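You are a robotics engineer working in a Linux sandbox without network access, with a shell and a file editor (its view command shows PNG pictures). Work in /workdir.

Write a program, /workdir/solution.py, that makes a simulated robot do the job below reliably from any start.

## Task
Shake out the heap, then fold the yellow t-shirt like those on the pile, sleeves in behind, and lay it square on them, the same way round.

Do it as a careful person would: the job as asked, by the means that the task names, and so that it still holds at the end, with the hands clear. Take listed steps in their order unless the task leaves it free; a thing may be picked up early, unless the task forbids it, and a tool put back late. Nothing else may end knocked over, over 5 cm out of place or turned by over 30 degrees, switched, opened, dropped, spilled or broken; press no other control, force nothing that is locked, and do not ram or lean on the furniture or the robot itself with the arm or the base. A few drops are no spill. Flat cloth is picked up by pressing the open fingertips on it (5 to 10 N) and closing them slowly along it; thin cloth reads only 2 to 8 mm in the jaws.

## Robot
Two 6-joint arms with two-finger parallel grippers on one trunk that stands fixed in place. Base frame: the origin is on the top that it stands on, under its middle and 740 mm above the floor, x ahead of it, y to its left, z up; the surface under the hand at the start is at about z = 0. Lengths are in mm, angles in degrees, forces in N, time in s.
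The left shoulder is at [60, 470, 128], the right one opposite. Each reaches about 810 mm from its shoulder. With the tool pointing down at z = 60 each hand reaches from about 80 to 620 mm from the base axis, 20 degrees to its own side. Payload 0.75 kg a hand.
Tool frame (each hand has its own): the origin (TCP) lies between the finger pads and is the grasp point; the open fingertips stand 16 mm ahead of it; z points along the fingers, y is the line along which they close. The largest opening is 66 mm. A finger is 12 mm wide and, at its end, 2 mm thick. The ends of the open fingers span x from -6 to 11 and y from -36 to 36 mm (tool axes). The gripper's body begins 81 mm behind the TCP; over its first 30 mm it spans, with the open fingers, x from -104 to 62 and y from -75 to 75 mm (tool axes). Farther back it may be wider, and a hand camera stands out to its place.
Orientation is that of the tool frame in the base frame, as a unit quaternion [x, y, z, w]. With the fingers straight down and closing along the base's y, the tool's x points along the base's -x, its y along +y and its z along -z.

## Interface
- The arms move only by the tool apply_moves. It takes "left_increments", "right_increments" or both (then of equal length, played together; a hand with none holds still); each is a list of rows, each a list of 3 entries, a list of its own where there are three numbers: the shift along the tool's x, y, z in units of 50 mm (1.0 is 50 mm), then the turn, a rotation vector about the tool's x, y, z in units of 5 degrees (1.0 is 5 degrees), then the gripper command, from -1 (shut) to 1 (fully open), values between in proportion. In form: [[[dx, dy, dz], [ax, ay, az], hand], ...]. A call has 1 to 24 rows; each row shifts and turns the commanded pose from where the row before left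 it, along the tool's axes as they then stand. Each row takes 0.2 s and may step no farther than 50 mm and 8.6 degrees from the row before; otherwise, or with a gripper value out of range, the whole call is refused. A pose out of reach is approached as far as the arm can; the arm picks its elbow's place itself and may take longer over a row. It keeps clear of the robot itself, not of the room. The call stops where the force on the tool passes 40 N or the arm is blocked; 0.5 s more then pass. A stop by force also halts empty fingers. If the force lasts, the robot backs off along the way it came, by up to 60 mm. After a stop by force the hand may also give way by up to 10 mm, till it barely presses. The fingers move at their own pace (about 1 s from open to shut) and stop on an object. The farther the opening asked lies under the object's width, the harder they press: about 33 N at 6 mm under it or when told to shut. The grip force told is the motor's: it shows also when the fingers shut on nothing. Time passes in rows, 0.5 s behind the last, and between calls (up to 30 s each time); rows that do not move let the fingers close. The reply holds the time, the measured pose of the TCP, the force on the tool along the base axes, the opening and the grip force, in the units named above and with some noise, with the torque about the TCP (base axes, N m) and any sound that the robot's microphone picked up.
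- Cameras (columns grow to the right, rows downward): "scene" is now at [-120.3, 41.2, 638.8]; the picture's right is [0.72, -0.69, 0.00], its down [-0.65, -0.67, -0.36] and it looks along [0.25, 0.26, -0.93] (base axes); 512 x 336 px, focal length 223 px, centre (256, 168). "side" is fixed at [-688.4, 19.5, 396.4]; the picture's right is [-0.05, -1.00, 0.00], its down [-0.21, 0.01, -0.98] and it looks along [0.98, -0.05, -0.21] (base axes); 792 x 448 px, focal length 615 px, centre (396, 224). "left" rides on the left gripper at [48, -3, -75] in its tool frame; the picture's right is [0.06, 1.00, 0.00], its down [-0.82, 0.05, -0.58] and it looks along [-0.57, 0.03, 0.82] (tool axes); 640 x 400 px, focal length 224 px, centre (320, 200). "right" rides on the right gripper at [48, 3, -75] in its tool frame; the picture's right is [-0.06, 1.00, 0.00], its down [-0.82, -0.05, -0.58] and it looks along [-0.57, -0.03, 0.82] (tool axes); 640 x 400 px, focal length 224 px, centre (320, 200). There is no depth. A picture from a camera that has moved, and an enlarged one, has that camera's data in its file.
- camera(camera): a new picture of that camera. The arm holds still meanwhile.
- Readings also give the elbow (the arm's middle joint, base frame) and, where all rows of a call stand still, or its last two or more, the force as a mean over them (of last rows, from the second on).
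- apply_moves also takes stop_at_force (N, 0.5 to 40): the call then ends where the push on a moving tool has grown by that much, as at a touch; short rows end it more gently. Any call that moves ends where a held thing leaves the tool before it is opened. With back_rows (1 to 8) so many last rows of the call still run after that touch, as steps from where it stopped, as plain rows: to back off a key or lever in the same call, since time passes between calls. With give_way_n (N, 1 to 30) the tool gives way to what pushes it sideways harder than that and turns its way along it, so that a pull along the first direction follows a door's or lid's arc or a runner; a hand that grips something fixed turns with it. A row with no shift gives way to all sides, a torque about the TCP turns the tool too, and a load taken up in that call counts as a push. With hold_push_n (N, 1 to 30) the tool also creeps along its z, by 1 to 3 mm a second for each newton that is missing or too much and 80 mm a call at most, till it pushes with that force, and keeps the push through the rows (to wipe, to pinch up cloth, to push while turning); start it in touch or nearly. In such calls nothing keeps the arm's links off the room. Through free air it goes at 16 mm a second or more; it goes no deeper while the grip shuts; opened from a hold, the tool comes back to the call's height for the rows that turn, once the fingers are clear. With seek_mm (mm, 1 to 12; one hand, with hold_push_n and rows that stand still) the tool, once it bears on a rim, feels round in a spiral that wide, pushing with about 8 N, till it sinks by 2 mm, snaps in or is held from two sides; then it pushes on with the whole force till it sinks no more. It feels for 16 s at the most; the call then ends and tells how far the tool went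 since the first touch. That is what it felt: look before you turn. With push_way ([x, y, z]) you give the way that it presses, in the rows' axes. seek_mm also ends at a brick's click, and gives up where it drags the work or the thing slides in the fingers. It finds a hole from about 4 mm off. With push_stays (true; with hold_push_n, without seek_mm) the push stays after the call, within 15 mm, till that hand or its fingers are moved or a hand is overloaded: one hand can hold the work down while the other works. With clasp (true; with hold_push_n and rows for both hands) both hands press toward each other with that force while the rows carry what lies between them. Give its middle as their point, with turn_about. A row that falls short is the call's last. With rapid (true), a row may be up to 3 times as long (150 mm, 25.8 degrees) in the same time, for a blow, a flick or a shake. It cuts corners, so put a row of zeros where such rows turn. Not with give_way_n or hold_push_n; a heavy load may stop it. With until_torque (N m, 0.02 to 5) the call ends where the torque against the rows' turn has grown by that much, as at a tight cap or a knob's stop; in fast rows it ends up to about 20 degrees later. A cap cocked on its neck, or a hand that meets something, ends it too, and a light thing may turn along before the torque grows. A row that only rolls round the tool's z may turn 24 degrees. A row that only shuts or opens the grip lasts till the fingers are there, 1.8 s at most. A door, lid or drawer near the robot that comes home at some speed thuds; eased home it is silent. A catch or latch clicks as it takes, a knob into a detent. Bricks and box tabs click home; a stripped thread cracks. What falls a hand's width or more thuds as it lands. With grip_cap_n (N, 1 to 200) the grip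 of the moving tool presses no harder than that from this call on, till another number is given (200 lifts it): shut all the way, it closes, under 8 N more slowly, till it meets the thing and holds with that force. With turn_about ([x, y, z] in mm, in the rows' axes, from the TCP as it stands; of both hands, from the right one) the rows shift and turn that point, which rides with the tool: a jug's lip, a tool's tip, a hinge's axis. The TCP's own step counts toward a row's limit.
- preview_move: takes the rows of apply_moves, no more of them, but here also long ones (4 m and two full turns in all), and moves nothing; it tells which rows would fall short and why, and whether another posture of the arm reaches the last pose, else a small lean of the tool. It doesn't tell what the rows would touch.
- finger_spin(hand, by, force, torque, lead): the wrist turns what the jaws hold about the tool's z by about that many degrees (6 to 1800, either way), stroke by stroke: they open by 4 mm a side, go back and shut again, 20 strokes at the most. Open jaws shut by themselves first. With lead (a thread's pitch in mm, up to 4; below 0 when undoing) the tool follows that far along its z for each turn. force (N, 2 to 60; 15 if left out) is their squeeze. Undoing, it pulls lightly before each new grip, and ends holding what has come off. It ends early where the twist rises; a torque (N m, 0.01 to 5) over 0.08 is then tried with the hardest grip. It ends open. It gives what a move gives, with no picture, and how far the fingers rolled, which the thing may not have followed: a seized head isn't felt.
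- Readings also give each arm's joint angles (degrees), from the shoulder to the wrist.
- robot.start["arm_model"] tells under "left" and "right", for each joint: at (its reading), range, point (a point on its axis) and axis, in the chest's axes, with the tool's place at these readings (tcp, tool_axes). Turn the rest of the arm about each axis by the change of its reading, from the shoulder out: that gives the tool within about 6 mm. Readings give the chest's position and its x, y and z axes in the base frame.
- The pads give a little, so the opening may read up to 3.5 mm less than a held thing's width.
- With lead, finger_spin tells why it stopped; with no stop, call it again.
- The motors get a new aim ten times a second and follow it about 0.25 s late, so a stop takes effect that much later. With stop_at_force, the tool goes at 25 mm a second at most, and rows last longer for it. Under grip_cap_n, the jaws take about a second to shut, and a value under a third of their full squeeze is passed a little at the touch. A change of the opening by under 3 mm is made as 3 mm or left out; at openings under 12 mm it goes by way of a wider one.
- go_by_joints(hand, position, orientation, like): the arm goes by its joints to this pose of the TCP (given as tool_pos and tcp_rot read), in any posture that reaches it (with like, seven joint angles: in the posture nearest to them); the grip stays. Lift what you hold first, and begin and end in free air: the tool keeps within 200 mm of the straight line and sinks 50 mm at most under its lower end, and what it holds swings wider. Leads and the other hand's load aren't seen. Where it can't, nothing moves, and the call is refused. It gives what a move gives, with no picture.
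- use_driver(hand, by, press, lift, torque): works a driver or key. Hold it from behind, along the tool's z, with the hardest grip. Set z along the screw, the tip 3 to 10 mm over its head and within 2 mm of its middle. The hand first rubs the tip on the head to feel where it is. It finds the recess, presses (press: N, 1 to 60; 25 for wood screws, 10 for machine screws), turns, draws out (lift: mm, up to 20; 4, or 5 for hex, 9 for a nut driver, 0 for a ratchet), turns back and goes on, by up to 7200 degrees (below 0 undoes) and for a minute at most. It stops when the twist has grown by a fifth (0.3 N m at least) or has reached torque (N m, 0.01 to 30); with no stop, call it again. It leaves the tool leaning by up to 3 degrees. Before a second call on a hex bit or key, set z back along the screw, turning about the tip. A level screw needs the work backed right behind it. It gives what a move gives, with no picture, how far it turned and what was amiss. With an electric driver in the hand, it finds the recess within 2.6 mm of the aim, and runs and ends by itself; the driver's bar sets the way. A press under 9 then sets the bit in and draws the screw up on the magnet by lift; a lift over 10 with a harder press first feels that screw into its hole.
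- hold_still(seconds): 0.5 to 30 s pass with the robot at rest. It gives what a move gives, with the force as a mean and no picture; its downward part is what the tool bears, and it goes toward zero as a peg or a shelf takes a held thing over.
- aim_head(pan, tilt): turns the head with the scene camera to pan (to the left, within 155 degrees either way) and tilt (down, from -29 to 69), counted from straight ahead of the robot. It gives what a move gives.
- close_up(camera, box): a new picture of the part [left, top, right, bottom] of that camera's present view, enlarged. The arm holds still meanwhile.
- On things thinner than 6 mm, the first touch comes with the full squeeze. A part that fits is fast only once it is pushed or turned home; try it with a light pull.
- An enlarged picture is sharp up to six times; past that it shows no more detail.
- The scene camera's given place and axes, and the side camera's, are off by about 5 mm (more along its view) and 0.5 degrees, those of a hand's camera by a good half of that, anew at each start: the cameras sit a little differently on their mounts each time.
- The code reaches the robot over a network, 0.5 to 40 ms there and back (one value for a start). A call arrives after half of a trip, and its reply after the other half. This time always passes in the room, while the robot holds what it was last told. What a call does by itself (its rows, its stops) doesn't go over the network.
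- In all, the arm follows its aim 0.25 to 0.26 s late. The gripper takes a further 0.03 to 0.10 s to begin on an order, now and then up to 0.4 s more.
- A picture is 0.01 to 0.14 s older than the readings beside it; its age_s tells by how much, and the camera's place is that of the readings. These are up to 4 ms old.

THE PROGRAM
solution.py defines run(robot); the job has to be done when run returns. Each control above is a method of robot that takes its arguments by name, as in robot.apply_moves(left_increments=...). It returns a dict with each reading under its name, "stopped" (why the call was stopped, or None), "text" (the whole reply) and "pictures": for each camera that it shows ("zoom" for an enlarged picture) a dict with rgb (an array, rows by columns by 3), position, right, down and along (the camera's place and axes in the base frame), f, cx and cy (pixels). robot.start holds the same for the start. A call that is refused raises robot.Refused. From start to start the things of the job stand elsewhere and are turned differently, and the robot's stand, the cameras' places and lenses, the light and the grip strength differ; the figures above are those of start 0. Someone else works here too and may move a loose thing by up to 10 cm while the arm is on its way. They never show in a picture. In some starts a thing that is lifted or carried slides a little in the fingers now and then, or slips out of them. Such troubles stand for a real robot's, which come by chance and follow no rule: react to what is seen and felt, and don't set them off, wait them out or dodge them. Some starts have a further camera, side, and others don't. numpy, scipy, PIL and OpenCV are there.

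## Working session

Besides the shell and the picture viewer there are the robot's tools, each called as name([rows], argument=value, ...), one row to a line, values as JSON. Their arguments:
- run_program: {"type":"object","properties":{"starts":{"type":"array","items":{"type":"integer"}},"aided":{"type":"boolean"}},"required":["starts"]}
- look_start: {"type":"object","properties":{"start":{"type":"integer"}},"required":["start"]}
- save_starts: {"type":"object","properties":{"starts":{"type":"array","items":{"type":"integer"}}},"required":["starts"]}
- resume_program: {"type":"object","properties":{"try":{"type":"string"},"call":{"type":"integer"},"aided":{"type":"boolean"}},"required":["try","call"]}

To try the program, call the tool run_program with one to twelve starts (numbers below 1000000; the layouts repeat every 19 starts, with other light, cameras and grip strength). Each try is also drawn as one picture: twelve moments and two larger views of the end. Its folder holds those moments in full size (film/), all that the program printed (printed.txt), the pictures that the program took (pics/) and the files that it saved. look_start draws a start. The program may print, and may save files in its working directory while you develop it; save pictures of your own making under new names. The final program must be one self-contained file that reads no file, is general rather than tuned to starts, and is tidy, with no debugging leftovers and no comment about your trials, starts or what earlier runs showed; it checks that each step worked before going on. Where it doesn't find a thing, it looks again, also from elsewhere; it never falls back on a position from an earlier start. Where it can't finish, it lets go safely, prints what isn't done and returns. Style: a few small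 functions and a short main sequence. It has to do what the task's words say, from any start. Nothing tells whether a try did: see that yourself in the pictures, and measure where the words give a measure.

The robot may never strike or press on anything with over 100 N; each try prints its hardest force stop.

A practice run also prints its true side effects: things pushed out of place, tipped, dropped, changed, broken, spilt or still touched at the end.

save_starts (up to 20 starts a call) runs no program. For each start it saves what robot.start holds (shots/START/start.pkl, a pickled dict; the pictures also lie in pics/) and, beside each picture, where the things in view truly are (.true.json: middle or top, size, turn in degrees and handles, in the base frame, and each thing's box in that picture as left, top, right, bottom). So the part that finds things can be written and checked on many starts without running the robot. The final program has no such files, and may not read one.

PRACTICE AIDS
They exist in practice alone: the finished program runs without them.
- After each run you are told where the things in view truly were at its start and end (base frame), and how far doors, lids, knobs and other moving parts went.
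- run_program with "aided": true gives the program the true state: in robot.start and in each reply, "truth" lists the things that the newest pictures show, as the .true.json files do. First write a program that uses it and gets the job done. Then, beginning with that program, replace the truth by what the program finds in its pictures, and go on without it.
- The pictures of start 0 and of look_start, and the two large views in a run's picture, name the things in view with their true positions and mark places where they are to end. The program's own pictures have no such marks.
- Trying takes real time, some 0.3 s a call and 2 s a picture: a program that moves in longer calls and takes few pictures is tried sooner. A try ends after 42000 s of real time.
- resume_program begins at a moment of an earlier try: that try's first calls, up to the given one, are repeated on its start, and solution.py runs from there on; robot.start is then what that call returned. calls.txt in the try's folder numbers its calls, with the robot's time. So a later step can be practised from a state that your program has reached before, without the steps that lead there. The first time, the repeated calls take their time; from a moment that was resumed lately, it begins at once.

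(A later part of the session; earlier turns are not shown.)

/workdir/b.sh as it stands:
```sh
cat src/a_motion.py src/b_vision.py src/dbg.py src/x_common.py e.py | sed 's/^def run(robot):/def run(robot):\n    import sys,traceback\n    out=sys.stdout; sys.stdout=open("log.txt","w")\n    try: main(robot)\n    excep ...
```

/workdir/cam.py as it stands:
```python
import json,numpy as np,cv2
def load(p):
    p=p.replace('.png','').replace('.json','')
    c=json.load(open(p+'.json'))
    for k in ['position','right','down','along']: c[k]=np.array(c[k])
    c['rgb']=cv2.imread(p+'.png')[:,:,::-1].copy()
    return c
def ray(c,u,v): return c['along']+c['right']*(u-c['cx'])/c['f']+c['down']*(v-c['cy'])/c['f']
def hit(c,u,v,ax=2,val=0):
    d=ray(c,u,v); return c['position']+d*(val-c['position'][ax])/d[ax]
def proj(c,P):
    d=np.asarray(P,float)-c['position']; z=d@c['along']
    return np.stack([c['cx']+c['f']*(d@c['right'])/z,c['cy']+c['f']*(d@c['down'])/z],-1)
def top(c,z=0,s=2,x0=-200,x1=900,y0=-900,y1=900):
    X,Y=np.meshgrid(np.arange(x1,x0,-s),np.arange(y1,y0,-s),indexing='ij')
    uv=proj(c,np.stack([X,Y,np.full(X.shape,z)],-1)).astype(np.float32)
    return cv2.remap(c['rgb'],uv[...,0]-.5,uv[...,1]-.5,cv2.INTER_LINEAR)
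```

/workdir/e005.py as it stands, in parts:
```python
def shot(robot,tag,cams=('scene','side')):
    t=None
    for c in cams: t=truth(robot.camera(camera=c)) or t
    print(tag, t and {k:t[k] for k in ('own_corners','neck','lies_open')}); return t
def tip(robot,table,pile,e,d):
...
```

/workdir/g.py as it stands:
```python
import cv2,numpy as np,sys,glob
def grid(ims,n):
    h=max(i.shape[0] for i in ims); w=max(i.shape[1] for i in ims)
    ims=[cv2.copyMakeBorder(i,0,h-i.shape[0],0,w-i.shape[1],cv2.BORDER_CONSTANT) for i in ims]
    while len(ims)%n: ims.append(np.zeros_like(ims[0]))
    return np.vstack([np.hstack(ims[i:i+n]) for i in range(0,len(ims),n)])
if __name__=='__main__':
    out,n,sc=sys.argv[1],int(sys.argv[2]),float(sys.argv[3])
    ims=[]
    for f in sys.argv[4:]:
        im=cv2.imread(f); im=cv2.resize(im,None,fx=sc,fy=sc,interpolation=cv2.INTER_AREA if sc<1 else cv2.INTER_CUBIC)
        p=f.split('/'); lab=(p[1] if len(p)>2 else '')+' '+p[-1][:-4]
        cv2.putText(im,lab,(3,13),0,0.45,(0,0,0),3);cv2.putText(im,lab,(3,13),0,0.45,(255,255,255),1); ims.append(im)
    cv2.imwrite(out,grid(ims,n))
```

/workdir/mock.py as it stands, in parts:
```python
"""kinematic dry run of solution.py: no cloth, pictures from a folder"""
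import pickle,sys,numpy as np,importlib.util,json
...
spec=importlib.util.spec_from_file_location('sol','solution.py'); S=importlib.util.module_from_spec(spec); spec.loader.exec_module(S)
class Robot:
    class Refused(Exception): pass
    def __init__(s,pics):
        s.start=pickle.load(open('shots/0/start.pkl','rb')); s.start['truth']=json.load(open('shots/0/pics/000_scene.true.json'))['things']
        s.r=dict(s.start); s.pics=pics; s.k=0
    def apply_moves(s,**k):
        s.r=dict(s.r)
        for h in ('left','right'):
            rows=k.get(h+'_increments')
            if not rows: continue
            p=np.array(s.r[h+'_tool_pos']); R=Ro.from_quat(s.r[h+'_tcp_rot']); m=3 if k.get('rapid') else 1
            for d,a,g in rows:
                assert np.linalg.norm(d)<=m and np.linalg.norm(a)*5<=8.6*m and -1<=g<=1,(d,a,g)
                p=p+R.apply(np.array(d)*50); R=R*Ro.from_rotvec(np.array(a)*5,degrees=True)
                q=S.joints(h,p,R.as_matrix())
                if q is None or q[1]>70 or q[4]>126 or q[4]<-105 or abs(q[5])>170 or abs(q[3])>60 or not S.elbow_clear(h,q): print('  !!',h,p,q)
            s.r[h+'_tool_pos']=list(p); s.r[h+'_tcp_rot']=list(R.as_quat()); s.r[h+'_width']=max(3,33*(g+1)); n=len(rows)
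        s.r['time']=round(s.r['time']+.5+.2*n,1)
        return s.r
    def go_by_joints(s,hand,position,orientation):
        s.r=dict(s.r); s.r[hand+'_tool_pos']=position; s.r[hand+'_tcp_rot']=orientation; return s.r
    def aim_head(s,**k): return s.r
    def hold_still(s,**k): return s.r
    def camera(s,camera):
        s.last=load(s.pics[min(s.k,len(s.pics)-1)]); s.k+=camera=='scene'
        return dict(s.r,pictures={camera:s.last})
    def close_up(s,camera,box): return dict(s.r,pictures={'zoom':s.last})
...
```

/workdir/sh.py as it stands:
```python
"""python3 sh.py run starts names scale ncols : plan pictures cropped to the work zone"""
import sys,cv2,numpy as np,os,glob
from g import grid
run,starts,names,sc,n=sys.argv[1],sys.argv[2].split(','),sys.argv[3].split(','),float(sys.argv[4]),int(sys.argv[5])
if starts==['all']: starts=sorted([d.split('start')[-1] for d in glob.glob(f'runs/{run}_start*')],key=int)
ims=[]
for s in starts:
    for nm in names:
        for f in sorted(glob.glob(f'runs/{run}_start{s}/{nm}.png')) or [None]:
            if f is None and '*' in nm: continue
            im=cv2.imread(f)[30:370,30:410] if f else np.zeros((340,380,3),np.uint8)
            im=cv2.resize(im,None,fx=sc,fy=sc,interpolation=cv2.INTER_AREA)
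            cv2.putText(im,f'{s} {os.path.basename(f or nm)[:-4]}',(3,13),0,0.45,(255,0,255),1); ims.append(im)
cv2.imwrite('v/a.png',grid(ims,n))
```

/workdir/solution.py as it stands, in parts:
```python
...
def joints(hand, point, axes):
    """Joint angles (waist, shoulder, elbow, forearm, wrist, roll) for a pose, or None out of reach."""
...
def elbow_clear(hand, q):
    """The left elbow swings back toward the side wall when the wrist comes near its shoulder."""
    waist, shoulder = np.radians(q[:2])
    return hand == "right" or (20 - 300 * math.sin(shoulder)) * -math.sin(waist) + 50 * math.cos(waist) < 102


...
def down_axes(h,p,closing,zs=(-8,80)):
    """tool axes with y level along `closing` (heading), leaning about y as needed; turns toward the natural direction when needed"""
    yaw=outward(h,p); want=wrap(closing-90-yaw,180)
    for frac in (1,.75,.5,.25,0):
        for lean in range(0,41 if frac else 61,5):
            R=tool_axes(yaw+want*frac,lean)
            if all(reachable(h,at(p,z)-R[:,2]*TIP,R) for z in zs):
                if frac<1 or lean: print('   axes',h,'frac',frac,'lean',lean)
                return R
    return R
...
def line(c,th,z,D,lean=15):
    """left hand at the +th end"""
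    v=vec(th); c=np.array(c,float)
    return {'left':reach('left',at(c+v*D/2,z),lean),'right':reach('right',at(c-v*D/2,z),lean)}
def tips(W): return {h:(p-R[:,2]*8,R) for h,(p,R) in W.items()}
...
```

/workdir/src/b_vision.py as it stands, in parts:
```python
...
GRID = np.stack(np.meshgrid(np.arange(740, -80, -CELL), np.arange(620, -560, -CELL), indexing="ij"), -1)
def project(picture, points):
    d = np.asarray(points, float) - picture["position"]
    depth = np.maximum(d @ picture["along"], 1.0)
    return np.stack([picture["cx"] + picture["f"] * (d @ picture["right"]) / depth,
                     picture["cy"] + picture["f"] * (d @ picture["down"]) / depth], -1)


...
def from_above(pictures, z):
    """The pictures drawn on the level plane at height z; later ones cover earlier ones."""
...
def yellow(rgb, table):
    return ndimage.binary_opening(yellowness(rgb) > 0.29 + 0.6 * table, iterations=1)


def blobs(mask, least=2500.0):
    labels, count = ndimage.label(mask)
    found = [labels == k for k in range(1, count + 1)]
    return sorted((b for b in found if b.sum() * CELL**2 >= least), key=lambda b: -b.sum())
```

View /workdir/v/b.png

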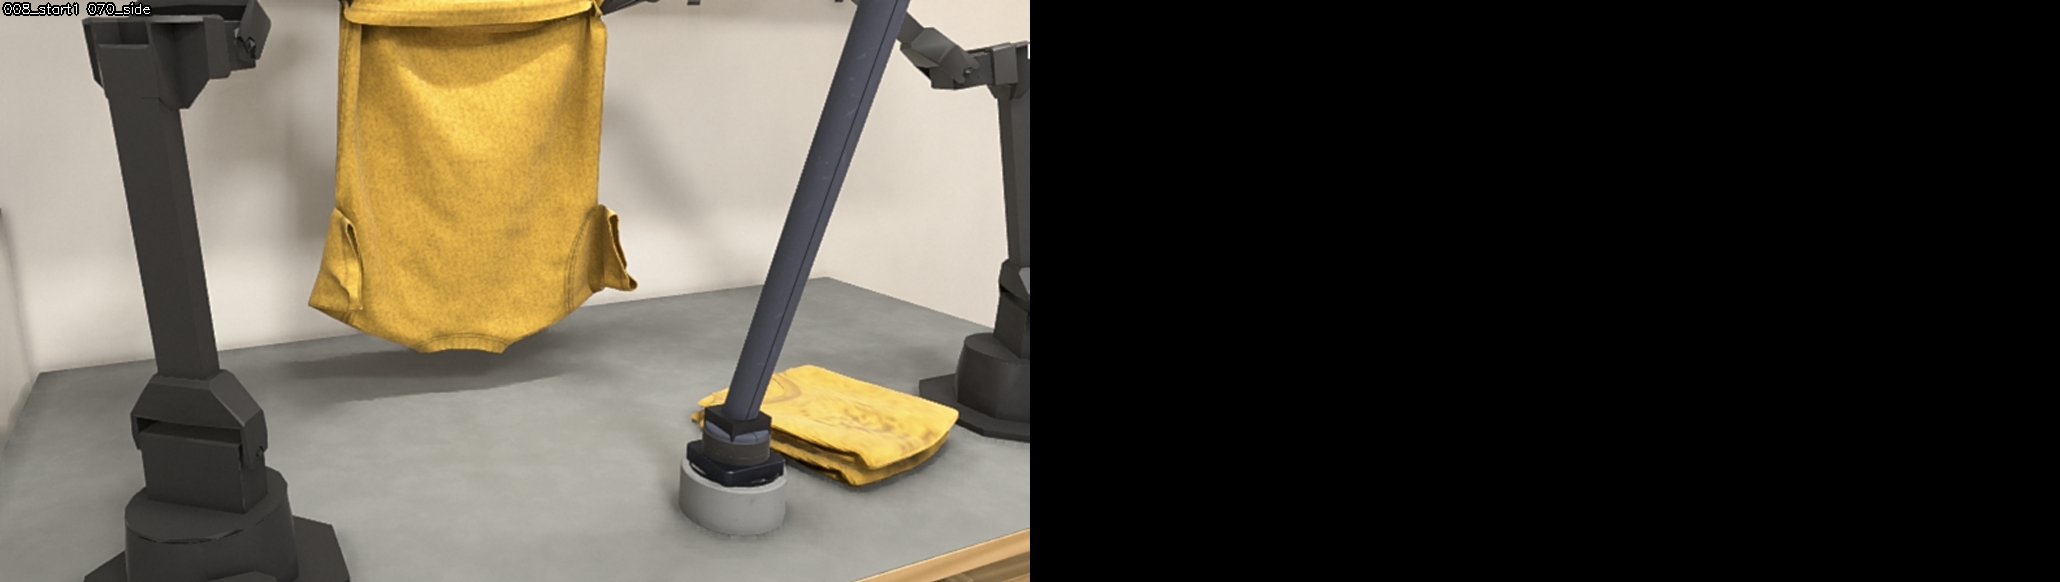

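```bash
cd /workdir && cp src/a_motion.py src/old_a_motion.txt && cat > src/a_motion.py <<'EOF'
import math
import time

import cv2
import numpy as np
from scipy import ndimage
from scipy.spatial.transform import Rotation

HANDS = ("left", "right")
SHOULDER = {"left": np.array([60.0, 470.0, 128.0]), "right": np.array([60.0, -470.0, 128.0])}
UPPER_ARM, FOREARM, WRIST_TO_TIP, TCP_TO_TIP = 305.9, 300.0, 216.0, 16.0
# Balls round the gripper: x, y, z in tool axes from the fingertips, and radius.
GRIPPER = np.array([[0, 50, -112, 28], [0, -50, -112, 28], [-78, 0, -122, 32], [48, 0, -98, 22], [0, 0, -160, 45]], float)
# Bounds of the free room over the table.
SIDE_WALL, BACK_WALL, SHELF_FRONT, SHELF_UNDERSIDE = 572.0, 675.0, 370.0, 640.0
UP = np.array([0.0, 0.0, 1.0])
OPEN, SHUT = 1.0, -1.0


def unit(v):
    v = np.asarray(v, float)
    return v / max(np.linalg.norm(v), 1e-9)


def heading(v):
    return math.degrees(math.atan2(v[1], v[0]))


def toward(angle):
    return np.array([math.cos(math.radians(angle)), math.sin(math.radians(angle))])


def wrap(angle, period=360.0):
    return (angle + period / 2) % period - period / 2


def at(xy, z):
    return np.array([xy[0], xy[1], z], float)


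def tool_axes(yaw, lean=0.0):
    """Fingers down, then leaning toward the heading `yaw`; they close across that heading."""
    return Rotation.from_euler("ZY", [yaw, 180.0 - lean], degrees=True).as_matrix()


def turned(axes, about, angle):
    return Rotation.from_rotvec(unit(about) * angle, degrees=True).as_matrix() @ axes


def outward(hand, point):
    return heading(np.asarray(point)[:2] - SHOULDER[hand][:2])


def possible(hand, tip, axes):
    """For each of several tool axes: whether the arm reaches the tip with them, clear of the room and the mast."""
    wrist = tip - WRIST_TO_TIP * axes[:, :, 2]
    w = wrist - SHOULDER[hand]
    far = np.linalg.norm(w, axis=1)
    good = (far > 150) & (far < UPPER_ARM + FOREARM - 10)
    far = np.clip(far, 150, UPPER_ARM + FOREARM - 10)
    waist, rise = np.arctan2(w[:, 1], w[:, 0]), np.arctan2(w[:, 2], np.hypot(w[:, 0], w[:, 1]))
    shoulder = math.radians(78.75) - rise - np.arccos((UPPER_ARM**2 + far**2 - FOREARM**2) / (2 * UPPER_ARM * far))
    slope = rise - np.arccos((FOREARM**2 + far**2 - UPPER_ARM**2) / (2 * FOREARM * far))
    forearm = np.stack([np.cos(slope) * np.cos(waist), np.cos(slope) * np.sin(waist), np.sin(slope)], 1)
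    across = np.stack([-np.sin(waist), np.cos(waist), 0 * waist], 1)
    m = np.stack([np.cross(across, forearm), across, forearm], 1) @ axes
    twist = wrap(np.arctan2(m[:, 1, 2], m[:, 0, 2]), math.pi)
    bend = np.degrees(np.arctan2(m[:, 0, 2] * np.cos(twist) + m[:, 1, 2] * np.sin(twist), m[:, 2, 2]))
    good &= (shoulder < math.radians(68)) & (abs(twist) < 1.3) & (bend > -100) & (bend < 120) & (np.hypot(w[:, 0], w[:, 1]) > 110)
    good &= SHOULDER[hand][1] - (20 - 300 * np.sin(shoulder)) * np.sin(waist) + 50 * np.cos(waist) < SIDE_WALL
    balls = [(tip + axes @ ball[:3], ball[3]) for ball in GRIPPER] + [(wrist - back * forearm, 50) for back in (0, 100, 200)]
    for centre, radius in balls:
        x, y, z = centre.T
        good &= (z > radius + 8) & (x + radius < BACK_WALL) & (y + radius < SIDE_WALL)
        good &= (x + radius < SHELF_FRONT) | (z + radius < SHELF_UNDERSIDE)
        good &= np.hypot(x + 0.15 * (z - 70), y) > radius + 35
    return good


TILTS = Rotation.from_rotvec([at(toward(way) * tilt, 0) for tilt in range(0, 112, 3)
                              for way in np.linspace(0, 360, min(1 + 2 * tilt, 48), endpoint=False)], degrees=True).as_matrix()


def within_reach(hand, tip, axes):
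    """The tool axes, tilted as little as the arm needs to bring the fingertips there."""
    for tilts in np.split(TILTS, [1, 250]):
        good = possible(hand, tip, axes @ tilts)
        if good.any():
            return axes @ tilts[np.argmax(good)]
    print("  !! no posture", hand, tip)
    return axes


def between(start, end, count):
    """`count` even steps from one (tip, axes) to another."""
    turn = Rotation.from_matrix(start[1].T @ end[1]).as_rotvec()
    return [(start[0] + (end[0] - start[0]) * k / count, start[1] @ Rotation.from_rotvec(turn * k / count).as_matrix())
            for k in range(1, count + 1)]


def increment(start, end):
    """The shift of the TCP and the turn from one (tip, axes) to another, in the first one's axes."""
    shift = end[0] - start[0] - TCP_TO_TIP * (end[1] - start[1])[:, 2]
    return start[1].T @ shift, Rotation.from_matrix(start[1].T @ end[1]).as_rotvec(degrees=True)


def rows_needed(start, end, step, turn):
    shift, spin = increment(start, end)
    return max(1, math.ceil(np.linalg.norm(shift) / step), math.ceil(np.linalg.norm(spin) / turn))


class Arms:
    """Collects a path for the fingertips of both hands, in the base frame, and runs it."""

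    def __init__(self, robot):
        self.robot = robot
        self.reply = robot.start
        self.grip = {h: OPEN if self.width(h) > 20 else SHUT for h in HANDS}
        self.aim = {h: self.pose(h) for h in HANDS}
        self.axes = {h: self.aim[h][1] for h in HANDS}
        self.rows = []

    def pose(self, hand):
        axes = Rotation.from_quat(self.reply[hand + "_tcp_rot"]).as_matrix()
        return self.reply[hand + "_tool_pos"] + TCP_TO_TIP * axes[:, 2], axes

    def tip(self, hand):
        return self.pose(hand)[0]

    def width(self, hand):
        return self.reply[hand + "_width"]

    def force(self, hand):
        return np.array(self.reply[hand + "_wrist_force"], float)

    def jump(self, hand, tip, axes):
        """Sends a hand to an absolute pose, from which later rows count."""
        self.reply = self.robot.go_by_joints(hand=hand, position=(tip - TCP_TO_TIP * axes[:, 2]).tolist(),
                                             orientation=Rotation.from_matrix(axes).as_quat().tolist())
        self.aim[hand] = self.pose(hand) if self.reply["stopped"] else (tip, axes)
        self.axes[hand] = axes

    def to(self, tips, axes=None, step=45.0):
        """Adds a straight leg of `step` mm a row. The hands keep their wished axes where they can."""
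        self.axes.update(axes or {})
        limit = (49.5, 8.5) if step < 50 else (148.0, 25.0)
        goals = {h: (np.array(p, float), within_reach(h, np.array(p, float), self.axes[h])) for h, p in tips.items()}
        count = max(rows_needed(self.aim[h], goals[h], step, 0.93 * limit[1]) for h in goals)
        for poses in zip(*(between(self.aim[h], goals[h], count) for h in goals)):
            poses = {h: (p, within_reach(h, p, a)) for h, (p, a) in zip(goals, poses)}
            parts = max(rows_needed(self.aim[h], poses[h], *limit) for h in goals)
            for part in zip(*(between(self.aim[h], poses[h], parts) for h in goals)):
                new = {**self.aim, **dict(zip(goals, part))}
                self.rows.append({h: (*increment(self.aim[h], new[h]), self.grip[h], h in goals) for h in HANDS})
                self.aim = new
        return self

    def by(self, hands, shift, step=45.0):
        return self.to({h: self.aim[h][0] + shift for h in hands}, step=step)

    def run(self):
        """Runs the legs collected; tells why it stopped early, if it did."""
        rows, self.rows = self.rows, []
        for first in range(0, len(rows), 24):
            call = rows[first:first + 24]
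            hands = [h for h in HANDS if any(row[h][3] for row in call)]
            rapid = any(np.linalg.norm(row[h][0]) > 49.6 or np.linalg.norm(row[h][1]) > 8.55 for row in call for h in hands)
            self.reply = self.robot.apply_moves(rapid=rapid, **{
                h + "_increments": [[(row[h][0] / 50).tolist(), (row[h][1] / 5).tolist(), row[h][2]] for row in call] for h in hands})
            if self.reply["stopped"]:
                print("STOP", self.reply["stopped"])
                self.aim = {h: self.pose(h) if any(row[h][3] for row in rows[first:]) else self.aim[h] for h in HANDS}
                return self.reply["stopped"]
        return None
EOF
cat > src/dbg.py <<'EOF'

T0=time.time()
np.set_printoptions(precision=0,suppress=True,linewidth=200)
def st(A,tag,hands=HANDS):
    r=A.reply
    s=f"{tag} t={r['time']} real={time.time()-T0:.0f}"
    for h in hands:
        s+=f" | {h[0]} tip={A.tip(h)} err={A.tip(h)-A.aim[h][0]} lean={math.degrees(math.acos(-A.pose(h)[1][2,2])):.0f} F={A.force(h)} w={A.width(h)} g={r[h+'_grip_force']}"
    print(s.replace('. ',' ').replace('.]',']'))
def truth(r):
    for t in r.get('truth') or []:
        if t['name']=='yellow t-shirt': return t
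EOF
cat > src/x_common.py <<'EOF'
def shot(robot,tag,cams=('scene',)):
    t=None
    for c in cams:
        r=robot.camera(camera=c); t=truth(r) or t
        if c!='scene' or len(cams)>1: cv2.imwrite(f'{tag}_{c}.png',r['pictures'][c]['rgb'][...,::-1])
    print(tag, t and [t[k] for k in ('own_corners','neck','lies_open','top_z')]); return t
def zoom(robot,pts,cam='scene'):
    pic=robot.camera(camera=cam)['pictures'][cam]
    uv=project(pic,np.array(pts,float)); h,w=pic['rgb'].shape[:2]
    lo=np.maximum(uv.min(0),0); hi=np.minimum(uv.max(0),[w,h])
    return robot.close_up(camera=cam,box=[int(v) for v in (*lo,*hi)])['pictures']['zoom']
def zbox(robot,x0,x1,y0,y1,cam='scene',z=0,name=None):
    p=zoom(robot,[(x,y,zz) for x in (x0,x1) for y in (y0,y1) for zz in (0,z)],cam)
    if name: cv2.imwrite(name+'.png',p['rgb'][...,::-1])
    return p
def down_axes(h,p,closing,zs=(-10,70)):
    """tool axes with y level along `closing` (heading), leaning about y as needed; turns toward the natural direction when needed"""
    yaw=outward(h,p); want=wrap(closing-90-yaw,180)
    for frac in (1,.75,.5,.25,0):
        Rs=np.array([tool_axes(yaw+want*frac,l) for l in (0,5,-5,10,-10,15,-15,20,-20,25,30,35,40,45)+((50,55) if not frac else ())])
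        ok=np.all([possible(h,at(p,z),Rs) for z in zs],0)
        if ok.any():
            if frac<1: print('   axes',h,'frac',frac)
            return Rs[np.argmax(ok)]
    print('  !! no pinch axes'); return Rs[0]
def stiff(h,p): return min(1.6,2.7e5/np.sum((np.array(p[:2])-SHOULDER[h][:2])**2))
def pinch(A,spots,opening=0.2,push=10,R=None,pics=None,z=1):
    R=R or {h:down_axes(h,p,c) for h,(p,c) in spots.items()}
    for h in spots: A.grip[h]=opening
    for dz in (70,27,9,0): A.to({h:at(p,z+dz) for h,(p,c) in spots.items()},R)
    A.run(); st(A,'down',spots)
    if pics: shot(A.robot,pics+'0',list(spots))
    d={h:np.clip((push-A.force(h)[2])/stiff(h,p),-6,12)+(3 if A.force(h)[2]<6 else 0) for h,(p,c) in spots.items()}
    A.to({h:A.aim[h][0]-UP*d[h] for h in spots})
    for h in spots: A.grip[h]=SHUT
    for dz in (-1.1,-1.1,-1.1,1.1): A.by(spots,UP*dz)
    if A.run():
        for dz in (-3,-1.1,-1.1,1.1): A.by(spots,UP*dz)
        A.run()
    st(A,'pinch',spots)
    if pics: shot(A.robot,pics+'1',list(spots))
    return all(A.width(h)>0.6 for h in spots)
def release(A,hands,opening=0.0):
    for h in hands: A.grip[h]=opening
    for d in (1.1,1.1,1.1,4,20): A.to({h:A.aim[h][0]-d*A.aim[h][1][:,2] for h in hands})
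    A.by(hands,UP*45)
PARK={'left':np.array([350,440,215.]),'right':np.array([330,-400,185.])}
def natural(tips,lean=0): return {h:tool_axes(outward(h,p),lean) for h,p in tips.items()}
def park(A,hands=HANDS):
    T={h:PARK[h] for h in hands}; A.to(T,natural(T)).run()
def pair(c,th,z,D):
    """left hand at the +th end"""
    v=toward(th); c=np.array(c,float)
    return {'left':at(c+v*D/2,z),'right':at(c-v*D/2,z)}
def shake(A,hands,amp=70,n=2):
    for k in range(n): A.by(hands,-UP*amp,140).by(hands,UP*amp,140)
def sync(A,dz=3):
    for h in HANDS: A.jump(h,A.tip(h)+UP*dz,A.pose(h)[1])
def plan(robot,name,box=(60,680,-160,520),z=4):
    zp=zbox(robot,*box); pl=from_above([zp],z); cv2.imwrite(name+'.png',pl[...,::-1]); shot(robot,name); return pl
def corner(P,d,inset=20):
    k=P[np.argmax(P@d)]
    near=P[np.linalg.norm(P-k,axis=1)<50]; inw=unit(near.mean(0)-k)
    return k+inw*inset,heading(inw)+90
def pile_of(robot):
    t=[t for t in robot.camera(camera='scene')['truth'] if t['name'].startswith('folded') and t['centre'][2]>25][0]
    return np.array(t['centre'][:2]),t['yaw']+90
def cloth(robot,name,**k):
    pl=plan(robot,name,**k); c,a=pile_of(robot)
    pile=(abs((GRID-c-[18,-8])@toward(a))<150)&(abs((GRID-c-[18,-8])@toward(a+90))<135)
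    return GRID[blobs(yellow(pl,0.1)&~pile)[0]]
def span(A): return np.linalg.norm(A.tip('left')-A.tip('right'))
EOF
cat > e.py <<'EOF'
def run(robot):
    A=Arms(robot); sync(A)
    D=495
    T=pair((150,80),80,440,D); A.to(T,natural(T)); T=pair((520,150),90,35,D); A.to(T,natural(T)).to(pair((600,140),90,30,D)).run(); st(A,'laid')
    P=cloth(robot,'lay0'); P=P[P[:,0]<400]
    release(A,HANDS,0.2)
    spots={'left':corner(P,toward(135),14),'right':corner(P,toward(-135),14)}; print(spots)
    pinch(A,spots,pics='p')
    D=span(A)+8; print('D',D)
    T=pair((180,110),90,520,D); A.by(HANDS,UP*60).to(T,natural(T)); shake(A,HANDS,60,1); A.run(); st(A,'HH'); shot(robot,'hh',('side',))
    T=pair((560,130),90,35,D); A.to(pair((125,110),90,515,D)).to(T,natural(T)).to(pair((625,130),90,16,D)).run(); st(A,'laid')
    plan(robot,'lay1')
    T=pair((190,110),90,520,D); A.to(pair((400,120),90,330,D)).to(T,natural(T,45)).run(); st(A,'up')
    for x,z in ((285,520),(380,510),(395,450),(405,370),(405,290)):
        T=pair((x,110),90,z,D); A.to(T,natural(T,40),140)
    print(len(A.rows))
    T=pair((160,125),90,35,D); A.to(T,natural(T)).to(pair((100,125),90,10,D)).run(); st(A,'flung')
    release(A,HANDS); park(A)
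    P=cloth(robot,'lay2')
    for x in (60,340):
        for y in (-160,120): zbox(robot,x,x+300,y,y+310)
    top=P[abs(P[:,1]-20)<6][:,0].max(); hem=P[abs(P[:,1]-20)<6][:,0].min(); print('top',top,'hem',hem)
    pinch(A,{'left':((top-14,20),90),'right':((hem+14,20),90)},pics='q')
    D=span(A)+6
    A.by(HANDS,UP*60).to(pair((350,110),0,415,D)); shake(A,HANDS,50,1); A.run(); st(A,'side hang')
    shot(robot,'sh',('side','scene'))
    A.to(pair((350,-20),0,385,D)).to(pair((350,215),0,210,D)).run(); st(A,'U1');  shot(robot,'u1',('side','scene'))
    A.to(pair((350,130),0,180,D)).to(pair((350,40),0,70,D)).to(pair((350,10),0,14,D)).run(); st(A,'U2')
    plan(robot,'lay3')
    release(A,HANDS,-0.3); park(A)
    plan(robot,'lay4'); shot(robot,'end',('side',))
EOF
python3 - <<'EOF'
s=open('mock.py').read()
s=s.replace("""                q=S.joints(h,p,R.as_matrix())
                if q is None or q[1]>70 or q[4]>126 or q[4]<-105 or abs(q[5])>170 or abs(q[3])>60 or not S.elbow_clear(h,q): print('  !!',h,p,q)
""","""                q=O['joints'](h,p,R.as_matrix())
                if q is None or q[1]>70 or q[4]>126 or q[4]<-105 or abs(q[5])>170 or abs(q[3])>80: print('  !!',h,p,q)
                elif s.q.get(h) is not None and abs(q-s.q[h]).max()>25*m: print('  !! jump',h,p,s.q[h],q)
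                s.q[h]=q
""").replace("s.k=0","s.k=0; s.q={}").replace("class Robot:","O={}; exec(open('src/old_a_motion.txt').read(),O)\nclass Robot:")
s=s.replace("s.r[hand+'_tcp_rot']=orientation;","s.r[hand+'_tcp_rot']=orientation; s.q[hand]=None;")
open('mock.py','w').write(s)
EOF
mkdir -p mk; cat > m.sh <<'EOF'
sh b.sh; ls *.png >/dev/null 2>&1 && rm *.png; timeout 200 python3 mock.py "$@"; rm -f *.png; cut -c1-220 log.txt | grep -v '\[\[\['
EOF
time sh m.sh runs/007_start1/pics/042_scene.png
```

```text
laid t=6.6 real=0 | l tip=[600 388  30] err=[ 0  0 -0] lean=18 F=[-0 -0  0] w=66.0 g=0.1 | r tip=[ 600 -108   30] err=[ 0 -0 -0] lean=18 F=[-1  0  1] w=66.0 g=0.2
{'left': (array([261., 298.]), 41.85823379514276), 'right': (array([269., -20.]), 151.14795341365192)}
down t=10.7 real=1 | l tip=[261 298   1] err=[-0  0 -0] lean=0 F=[-0 -0  0] w=39.6 g=0.1 | r tip=[269 -20   1] err=[ 0  0 -0] lean=0 F=[-1  0  1] w=39.6 g=0.2
pinch t=12.2 real=1 | l tip=[261 298 -10] err=[-0  0 -0] lean=0 F=[-0 -0  0] w=3 g=0.1 | r tip=[269 -20 -13] err=[ 0  0 -0] lean=0 F=[-1  0  1] w=3 g=0.2
D 325.4057763906611
HH t=15.9 real=1 | l tip=[180 273 520] err=[-0 -0  0] lean=42 F=[-0 -0  0] w=3 g=0.1 | r tip=[180 -53 520] err=[-0  0  0] lean=51 F=[-1  0  1] w=3 g=0.2
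  !! jump left [171. 286. 469.] [-69. -41.  86.   9.  86.  -5.] [-41. -41.  87. -19.  87.  14.]
laid t=26.1 real=1 | l tip=[625 293  16] err=[ 0 -0 -0] lean=24 F=[-0 -0  0] w=3 g=0.1 | r tip=[625 -33  16] err=[0 0 0] lean=36 F=[-1  0  1] w=3 g=0.2
up t=30.0 real=2 | l tip=[190 273 520] err=[-0 -0  0] lean=35 F=[-0 -0  0] w=3 g=0.1 | r tip=[190 -53 520] err=[-0 -0  0] lean=51 F=[-1  0  1] w=3 g=0.2
6
flung t=34.5 real=2 | l tip=[100 288  10] err=[ 0 -0 -0] lean=6 F=[-0 -0  0] w=3 g=0.1 | r tip=[100 -38  10] err=[ 0 -0 -0] lean=0 F=[-1  0  1] w=3 g=0.2
top 616.0 hem 246.0
   axes left frac 0.5
down t=42.7 real=3 | l tip=[602  20   1] err=[ 0 -0 -0] lean=40 F=[-0 -0  0] w=39.6 g=0.1 | r tip=[260  20   1] err=[-0  0 -0] lean=0 F=[-1  0  1] w=39.6 g=0.2
pinch t=44.2 real=3 | l tip=[602  20 -16] err=[ 0 -0 -0] lean=38 F=[-0 -0  0] w=3 g=0.1 | r tip=[260  20 -14] err=[-0  0 -0] lean=0 F=[-1  0  1] w=3 g=0.2
side hang t=47.3 real=3 | l tip=[524 110 415] err=[ 0 -0  0] lean=55 F=[-0 -0  0] w=3 g=0.1 | r tip=[176 110 415] err=[-0  0 -0] lean=54 F=[-1  0  1] w=3 g=0.2
U1 t=50.0 real=3 | l tip=[524 215 210] err=[ 0 -0 -0] lean=40 F=[-0 -0  0] w=3 g=0.1 | r tip=[176 215 210] err=[-0  0 -0] lean=45 F=[-1  0  1] w=3 g=0.2
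U2 t=52.5 real=3 | l tip=[524  10  14] err=[ 0 -0 -0] lean=40 F=[-0 -0  0] w=3 g=0.1 | r tip=[176  10  14] err=[-0  0  0] lean=0 F=[-1  0  1] w=3 g=0.2
real	0m6.687s
user	0m3.676s
sys	0m0.338s
```

```bash
cd /workdir && python3 - <<'EOF'
s=open('e.py').read()
s=s.replace("T=pair((180,110),90,520,D); A.by(HANDS,UP*60).to(T,natural(T)); shake","T=pair((190,110),90,520,D); A.by(HANDS,UP*60).to(T,{**natural(T),'left':tool_axes(-125,40)}); shake")
s=s.replace("-20)<6","-25)<6").replace("14,20)","14,25)")
open('e.py','w').write(s)
EOF
time sh m.sh runs/007_start1/pics/042_scene.png
```

```text
force']}"
                                                                                ~~~~~~~~~^^^^^^^^^^^^^^^^^^^^
ValueError: math domain error

laid t=6.6 real=0 | l tip=[600 388  30] err=[ 0  0 -0] lean=18 F=[-0 -0  0] w=66.0 g=0.1 | r tip=[ 600 -108   30] err=[ 0 -0 -0] lean=18 F=[-1  0  1] w=66.0 g=0.2
{'left': (array([261., 298.]), 41.85823379514276), 'right': (array([269., -20.]), 151.14795341365192)}
down t=10.7 real=0 | l tip=[261 298   1] err=[-0  0 -0] lean=0 F=[-0 -0  0] w=39.6 g=0.1 | r tip=[269 -20   1] err=[ 0  0 -0] lean=0 F=[-1  0  1] w=39.6 g=0.2
pinch t=12.2 real=1 | l tip=[261 298 -10] err=[-0  0 -0] lean=0 F=[-0 -0  0] w=3 g=0.1 | r tip=[269 -20 -13] err=[ 0  0 -0] lean=0 F=[-1  0  1] w=3 g=0.2
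D 325.4057763906611
HH t=16.9 real=1 | l tip=[190 273 520] err=[-0  0  0] lean=47 F=[-0 -0  0] w=3 g=0.1 | r tip=[190 -53 520] err=[-0  0  0] lean=51 F=[-1  0  1] w=3 g=0.2
laid t=21.6 real=1 | l tip=[625 293  16] err=[ 0  0 -0] lean=24 F=[-0 -0  0] w=3 g=0.1 | r tip=[625 -33  16] err=[ 0  0 -0] lean=36 F=[-1  0  1] w=3 g=0.2
up t=25.5 real=1 | l tip=[190 273 520] err=[-0 -0  0] lean=35 F=[-0 -0  0] w=3 g=0.1 | r tip=[190 -53 520] err=[-0  0  0] lean=51 F=[-1  0  1] w=3 g=0.2
6
Traceback (most recent call last):
  File "/workdir/solution.py", line 305, in run
    try: main(robot)
         ~~~~^^^^^^^
  File "/workdir/solution.py", line 324, in main
    T=pair((160,125),90,35,D); A.to(T,natural(T)).to(pair((100,125),90,10,D)).run(); st(A,'flung')
                                                                                     ~~^^^^^^^^^^^
  File "/workdir/solution.py", line 225, in st
    s+=f" | {h[0]} tip={A.tip(h)} err={A.tip(h)-A.aim[h][0]} lean={math.degrees(math.acos(-A.pose(h)[1][2,2])):.0f} F={A.force(h)} w={A.width(h)} g={r[h+'_grip_force']}"
                                                                                ~~~~~~~~~^^^^^^^^^^^^^^^^^^^^
ValueError: math domain error
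real	0m3.443s
user	0m2.243s
sys	0m0.247s
```

```bash
cd /workdir && sed -i 's/math.acos(-A.pose(h)\[1\]\[2,2\])/math.acos(min(1,-A.pose(h)[1][2,2]))/' src/dbg.py && sh m.sh runs/007_start1/pics/042_scene.png | tail -9
```

```text
6
flung t=30.0 real=2 | l tip=[100 288  10] err=[-0 -0 -0] lean=6 F=[-0 -0  0] w=3 g=0.1 | r tip=[100 -38  10] err=[-0  0 -0] lean=0 F=[-1  0  1] w=3 g=0.2
top 614.0 hem 248.0
   axes left frac 0.75
down t=38.2 real=2 | l tip=[600  25   1] err=[ 0 -0 -0] lean=40 F=[-0 -0  0] w=39.6 g=0.1 | r tip=[262  25   1] err=[ 0  0 -0] lean=0 F=[-1  0  1] w=39.6 g=0.2
pinch t=39.7 real=2 | l tip=[600  25 -16] err=[ 0 -0 -0] lean=38 F=[-0 -0  0] w=3 g=0.1 | r tip=[262  25 -14] err=[ 0  0 -0] lean=0 F=[-1  0  1] w=3 g=0.2
side hang t=42.8 real=3 | l tip=[522 110 415] err=[ 0 -0  0] lean=54 F=[-0 -0  0] w=3 g=0.1 | r tip=[178 110 415] err=[-0  0 -0] lean=54 F=[-1  0  1] w=3 g=0.2
U1 t=45.5 real=3 | l tip=[522 215 210] err=[ 0 -0 -0] lean=40 F=[-0 -0  0] w=3 g=0.1 | r tip=[178 215 210] err=[-0  0 -0] lean=45 F=[-1  0  1] w=3 g=0.2
U2 t=48.0 real=3 | l tip=[522  10  14] err=[ 0 -0 -0] lean=40 F=[-0 -0  0] w=3 g=0.1 | r tip=[178  10  14] err=[-0  0 -0] lean=0 F=[-1  0  1] w=3 g=0.2
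```

resume_program(try="007_start1", call=36, aided=true)

```text
start 1: the program ran to its end; ended at 55 s after 7 calls; force stops 0; side effects: class tee is still touched; picture: runs/009_start1/film.png
truly, at the start (base frame, mm): yellow t-shirt middle [79.0, 212.0, 36.0], its own corners (two of the hem, then the upper outer ends) [[6.0, 216.0, 3.0], [91.0, 233.0, 20.0], [95.0, 111.0, 1.0], [25.0, 289.0, 1.0]], the middle of its top edge [171.0, 164.0, 3.0], 17% lying open; folded yellow t-shirt middle [97.0, -203.0, 31.0], turned -73.0 degrees; folded yellow t-shirt middle [106.0, -190.0, 10.0], turned -76.0 degrees
truly, at the end (base frame, mm): yellow t-shirt middle [482.0, 134.0, 9.0], its own corners (two of the hem, then the upper outer ends) [[243.0, 287.0, 2.0], [254.0, -41.0, 12.0], [589.0, -118.0, 27.0], [608.0, 373.0, 29.0]], the middle of its top edge [516.0, 128.0, 2.0], 75% lying open
    ~~~~~~~~~~~~~~~~~~~~~~~~~~~~~~~~~~~~~~~~~~~~~~~~~~~~~~~~~~~~~~~~~~~~~~~~~~~~~~~~~~~~~~~~~~~~~~~~~~~~~~~~~~^^^
IndexError: list index out of range
```

```bash
cd /workdir; cut -c1-250 runs/009_start1/log.txt; cd runs/009_start1; python3 ../../g.py ../../v/b.png 4 0.6 hh_*.png sh_*.png u1_*.png end_*.png q*.png p1*.png; cd ../..; python3 sh.py 009 1 'lay*' 1.3 3
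```

```text
laid t=55.1 real=746 | l tip=[592 387  23] err=[-8 -0 -7] lean=17 F=[-12   2   0] w=2.9 g=11.6 | r tip=[ 593 -108   19] err=[ -7  -0 -11] lean=16 F=[-19 -12  -0] w=3.5 g=33.3
lay0 [[[243.0, 287.0, 2.0], [254.0, -41.0, 12.0], [589.0, -118.0, 27.0], [608.0, 373.0, 29.0]], [516.0, 128.0, 2.0], 0.75, 43.0]
Traceback (most recent call last):
  File "solution.py", line 305, in run
    try: main(robot)
         ~~~~^^^^^^^
  File "solution.py", line 312, in main
    P=cloth(robot,'lay0'); P=P[P[:,0]<400]
  File "solution.py", line 298, in cloth
    pl=plan(robot,name,**k); c,a=pile_of(robot)
                                 ~~~~~~~^^^^^^^
  File "solution.py", line 295, in pile_of
    t=[t for t in robot.camera(camera='scene')['truth'] if t['name'].startswith('folded') and t['centre'][2]>25][0]
      ~~~~~~~~~~~~~~~~~~~~~~~~~~~~~~~~~~~~~~~~~~~~~~~~~~~~~~~~~~~~~~~~~~~~~~~~~~~~~~~~~~~~~~~~~~~~~~~~~~~~~~~~~~^^^
IndexError: list index out of range[ WARN:0@0.079] global loadsave.cpp:275 findDecoder imread_('hh_*.png'): can't open/read file: check file path/integrity
Traceback (most recent call last):
  File "/workdir/runs/009_start1/../../g.py", line 11, in <module>
    im=cv2.imread(f); im=cv2.resize(im,None,fx=sc,fy=sc,interpolation=cv2.INTER_AREA if sc<1 else cv2.INTER_CUBIC)
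                         ~~~~~~~~~~^^^^^^^^^^^^^^^^^^^^^^^^^^^^^^^^^^^^^^^^^^^^^^^^^^^^^^^^^^^^^^^^^^^^^^^^^^^^^^^
cv2.error: OpenCV(4.12.0) /io/opencv/modules/imgproc/src/resize.cpp:4208: error: (-215:Assertion failed) !ssize.empty() in function 'resize'
```

View /workdir/v/a.png

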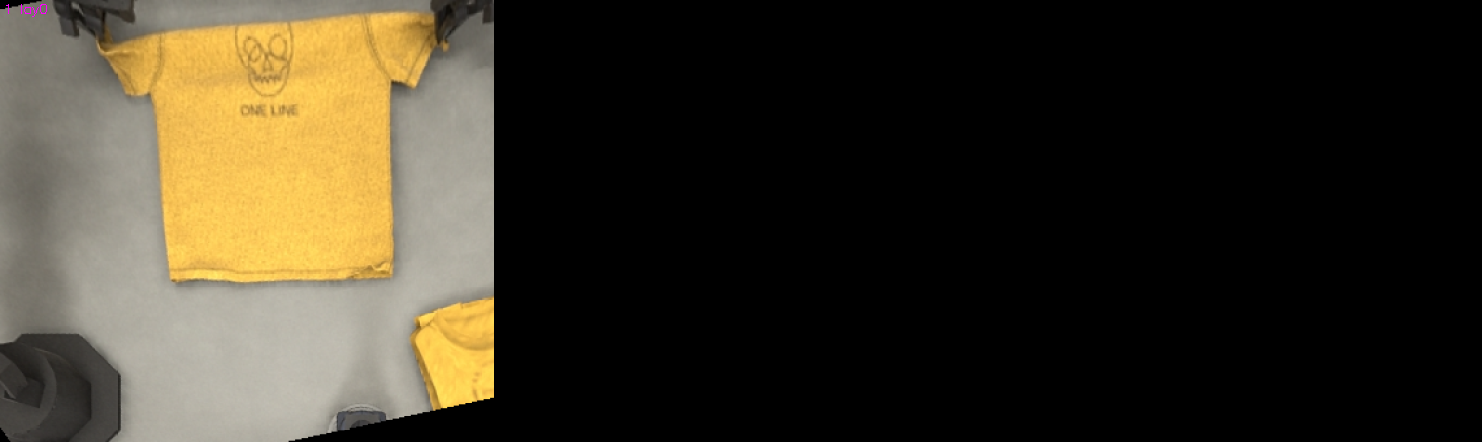

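View /workdir/v/b.png

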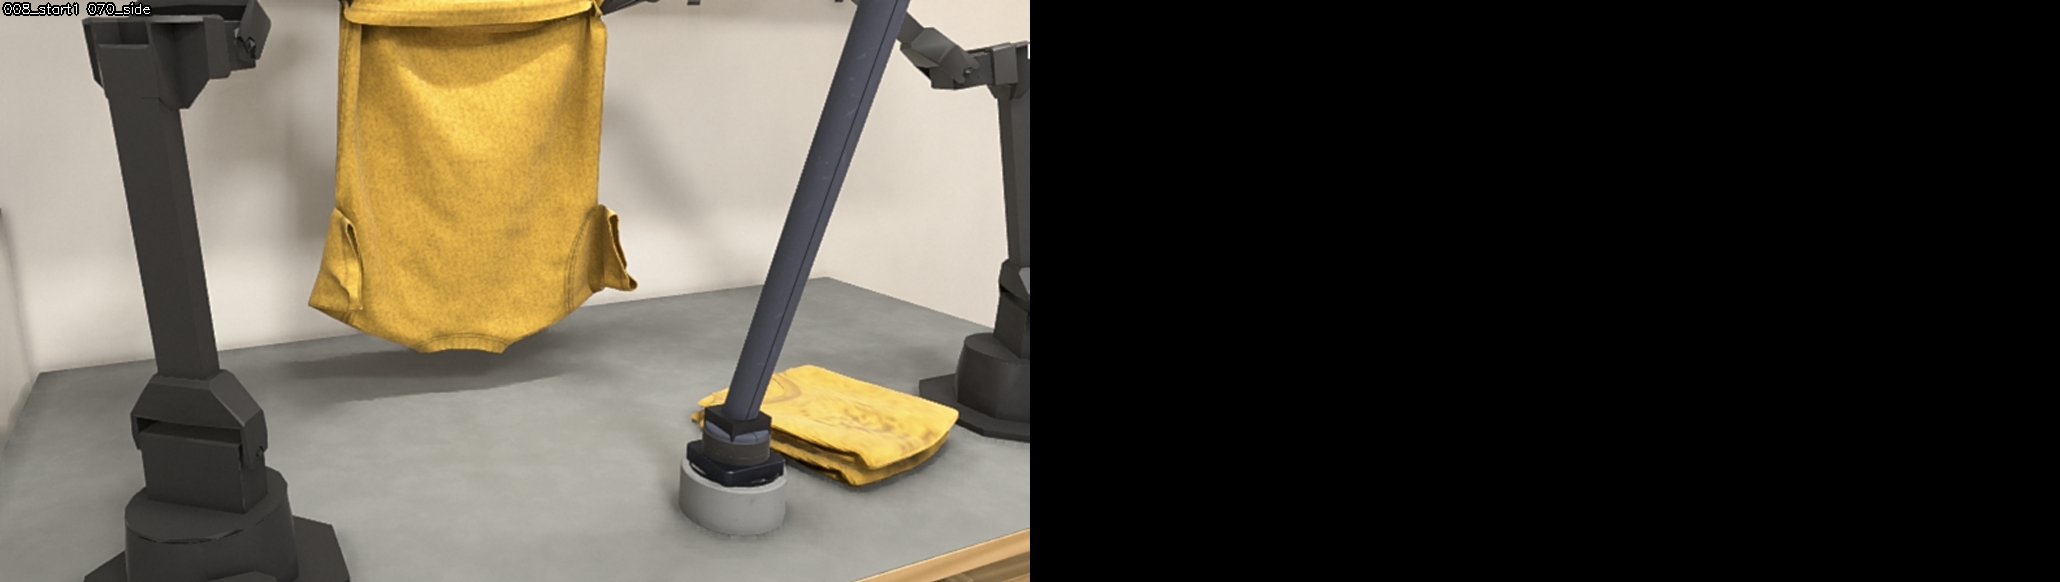

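```bash
cd /workdir && python3 - <<'EOF'
s=open('src/x_common.py').read()
a=s.index("def pile_of"); b=s.index("def cloth")
s=s[:a]+"def pile_of(robot): return np.array([97.,-203]),17\n"+s[b:]
open('src/x_common.py','w').write(s)
EOF
sh m.sh runs/007_start1/pics/042_scene.png | tail -2
```

```text
U1 t=45.5 real=2 | l tip=[522 215 210] err=[ 0 -0 -0] lean=40 F=[-0 -0  0] w=3 g=0.1 | r tip=[178 215 210] err=[-0  0 -0] lean=45 F=[-1  0  1] w=3 g=0.2
U2 t=48.0 real=2 | l tip=[522  10  14] err=[ 0 -0 -0] lean=40 F=[-0 -0  0] w=3 g=0.1 | r tip=[178  10  14] err=[-0  0 -0] lean=0 F=[-1  0  1] w=3 g=0.2
```

resume_program(try="007_start1", call=36, aided=true)

```text
start 1: the program ran to its end; ended at 104 s after 53 calls; force stops 0; side effects: none; picture: runs/010_start1/film.png
truly, at the start (base frame, mm): yellow t-shirt middle [79.0, 212.0, 36.0], its own corners (two of the hem, then the upper outer ends) [[6.0, 216.0, 3.0], [91.0, 233.0, 20.0], [95.0, 111.0, 1.0], [25.0, 289.0, 1.0]], the middle of its top edge [171.0, 164.0, 3.0], 17% lying open; folded yellow t-shirt middle [97.0, -203.0, 31.0], turned -73.0 degrees; folded yellow t-shirt middle [106.0, -190.0, 10.0], turned -76.0 degrees
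truly, at the end (base frame, mm): yellow t-shirt middle [400.0, 84.0, 10.0], its own corners (two of the hem, then the upper outer ends) [[153.0, 141.0, 4.0], [169.0, 28.0, 2.0], [534.0, 94.0, 5.0], [512.0, 8.0, 1.0]], the middle of its top edge [457.0, 126.0, 7.0], 45% lying open; folded yellow t-shirt middle [97.0, -203.0, 31.0], turned -73.0 degrees; folded yellow t-shirt middle [106.0, -190.0, 10.0], turned -76.0 degrees
```

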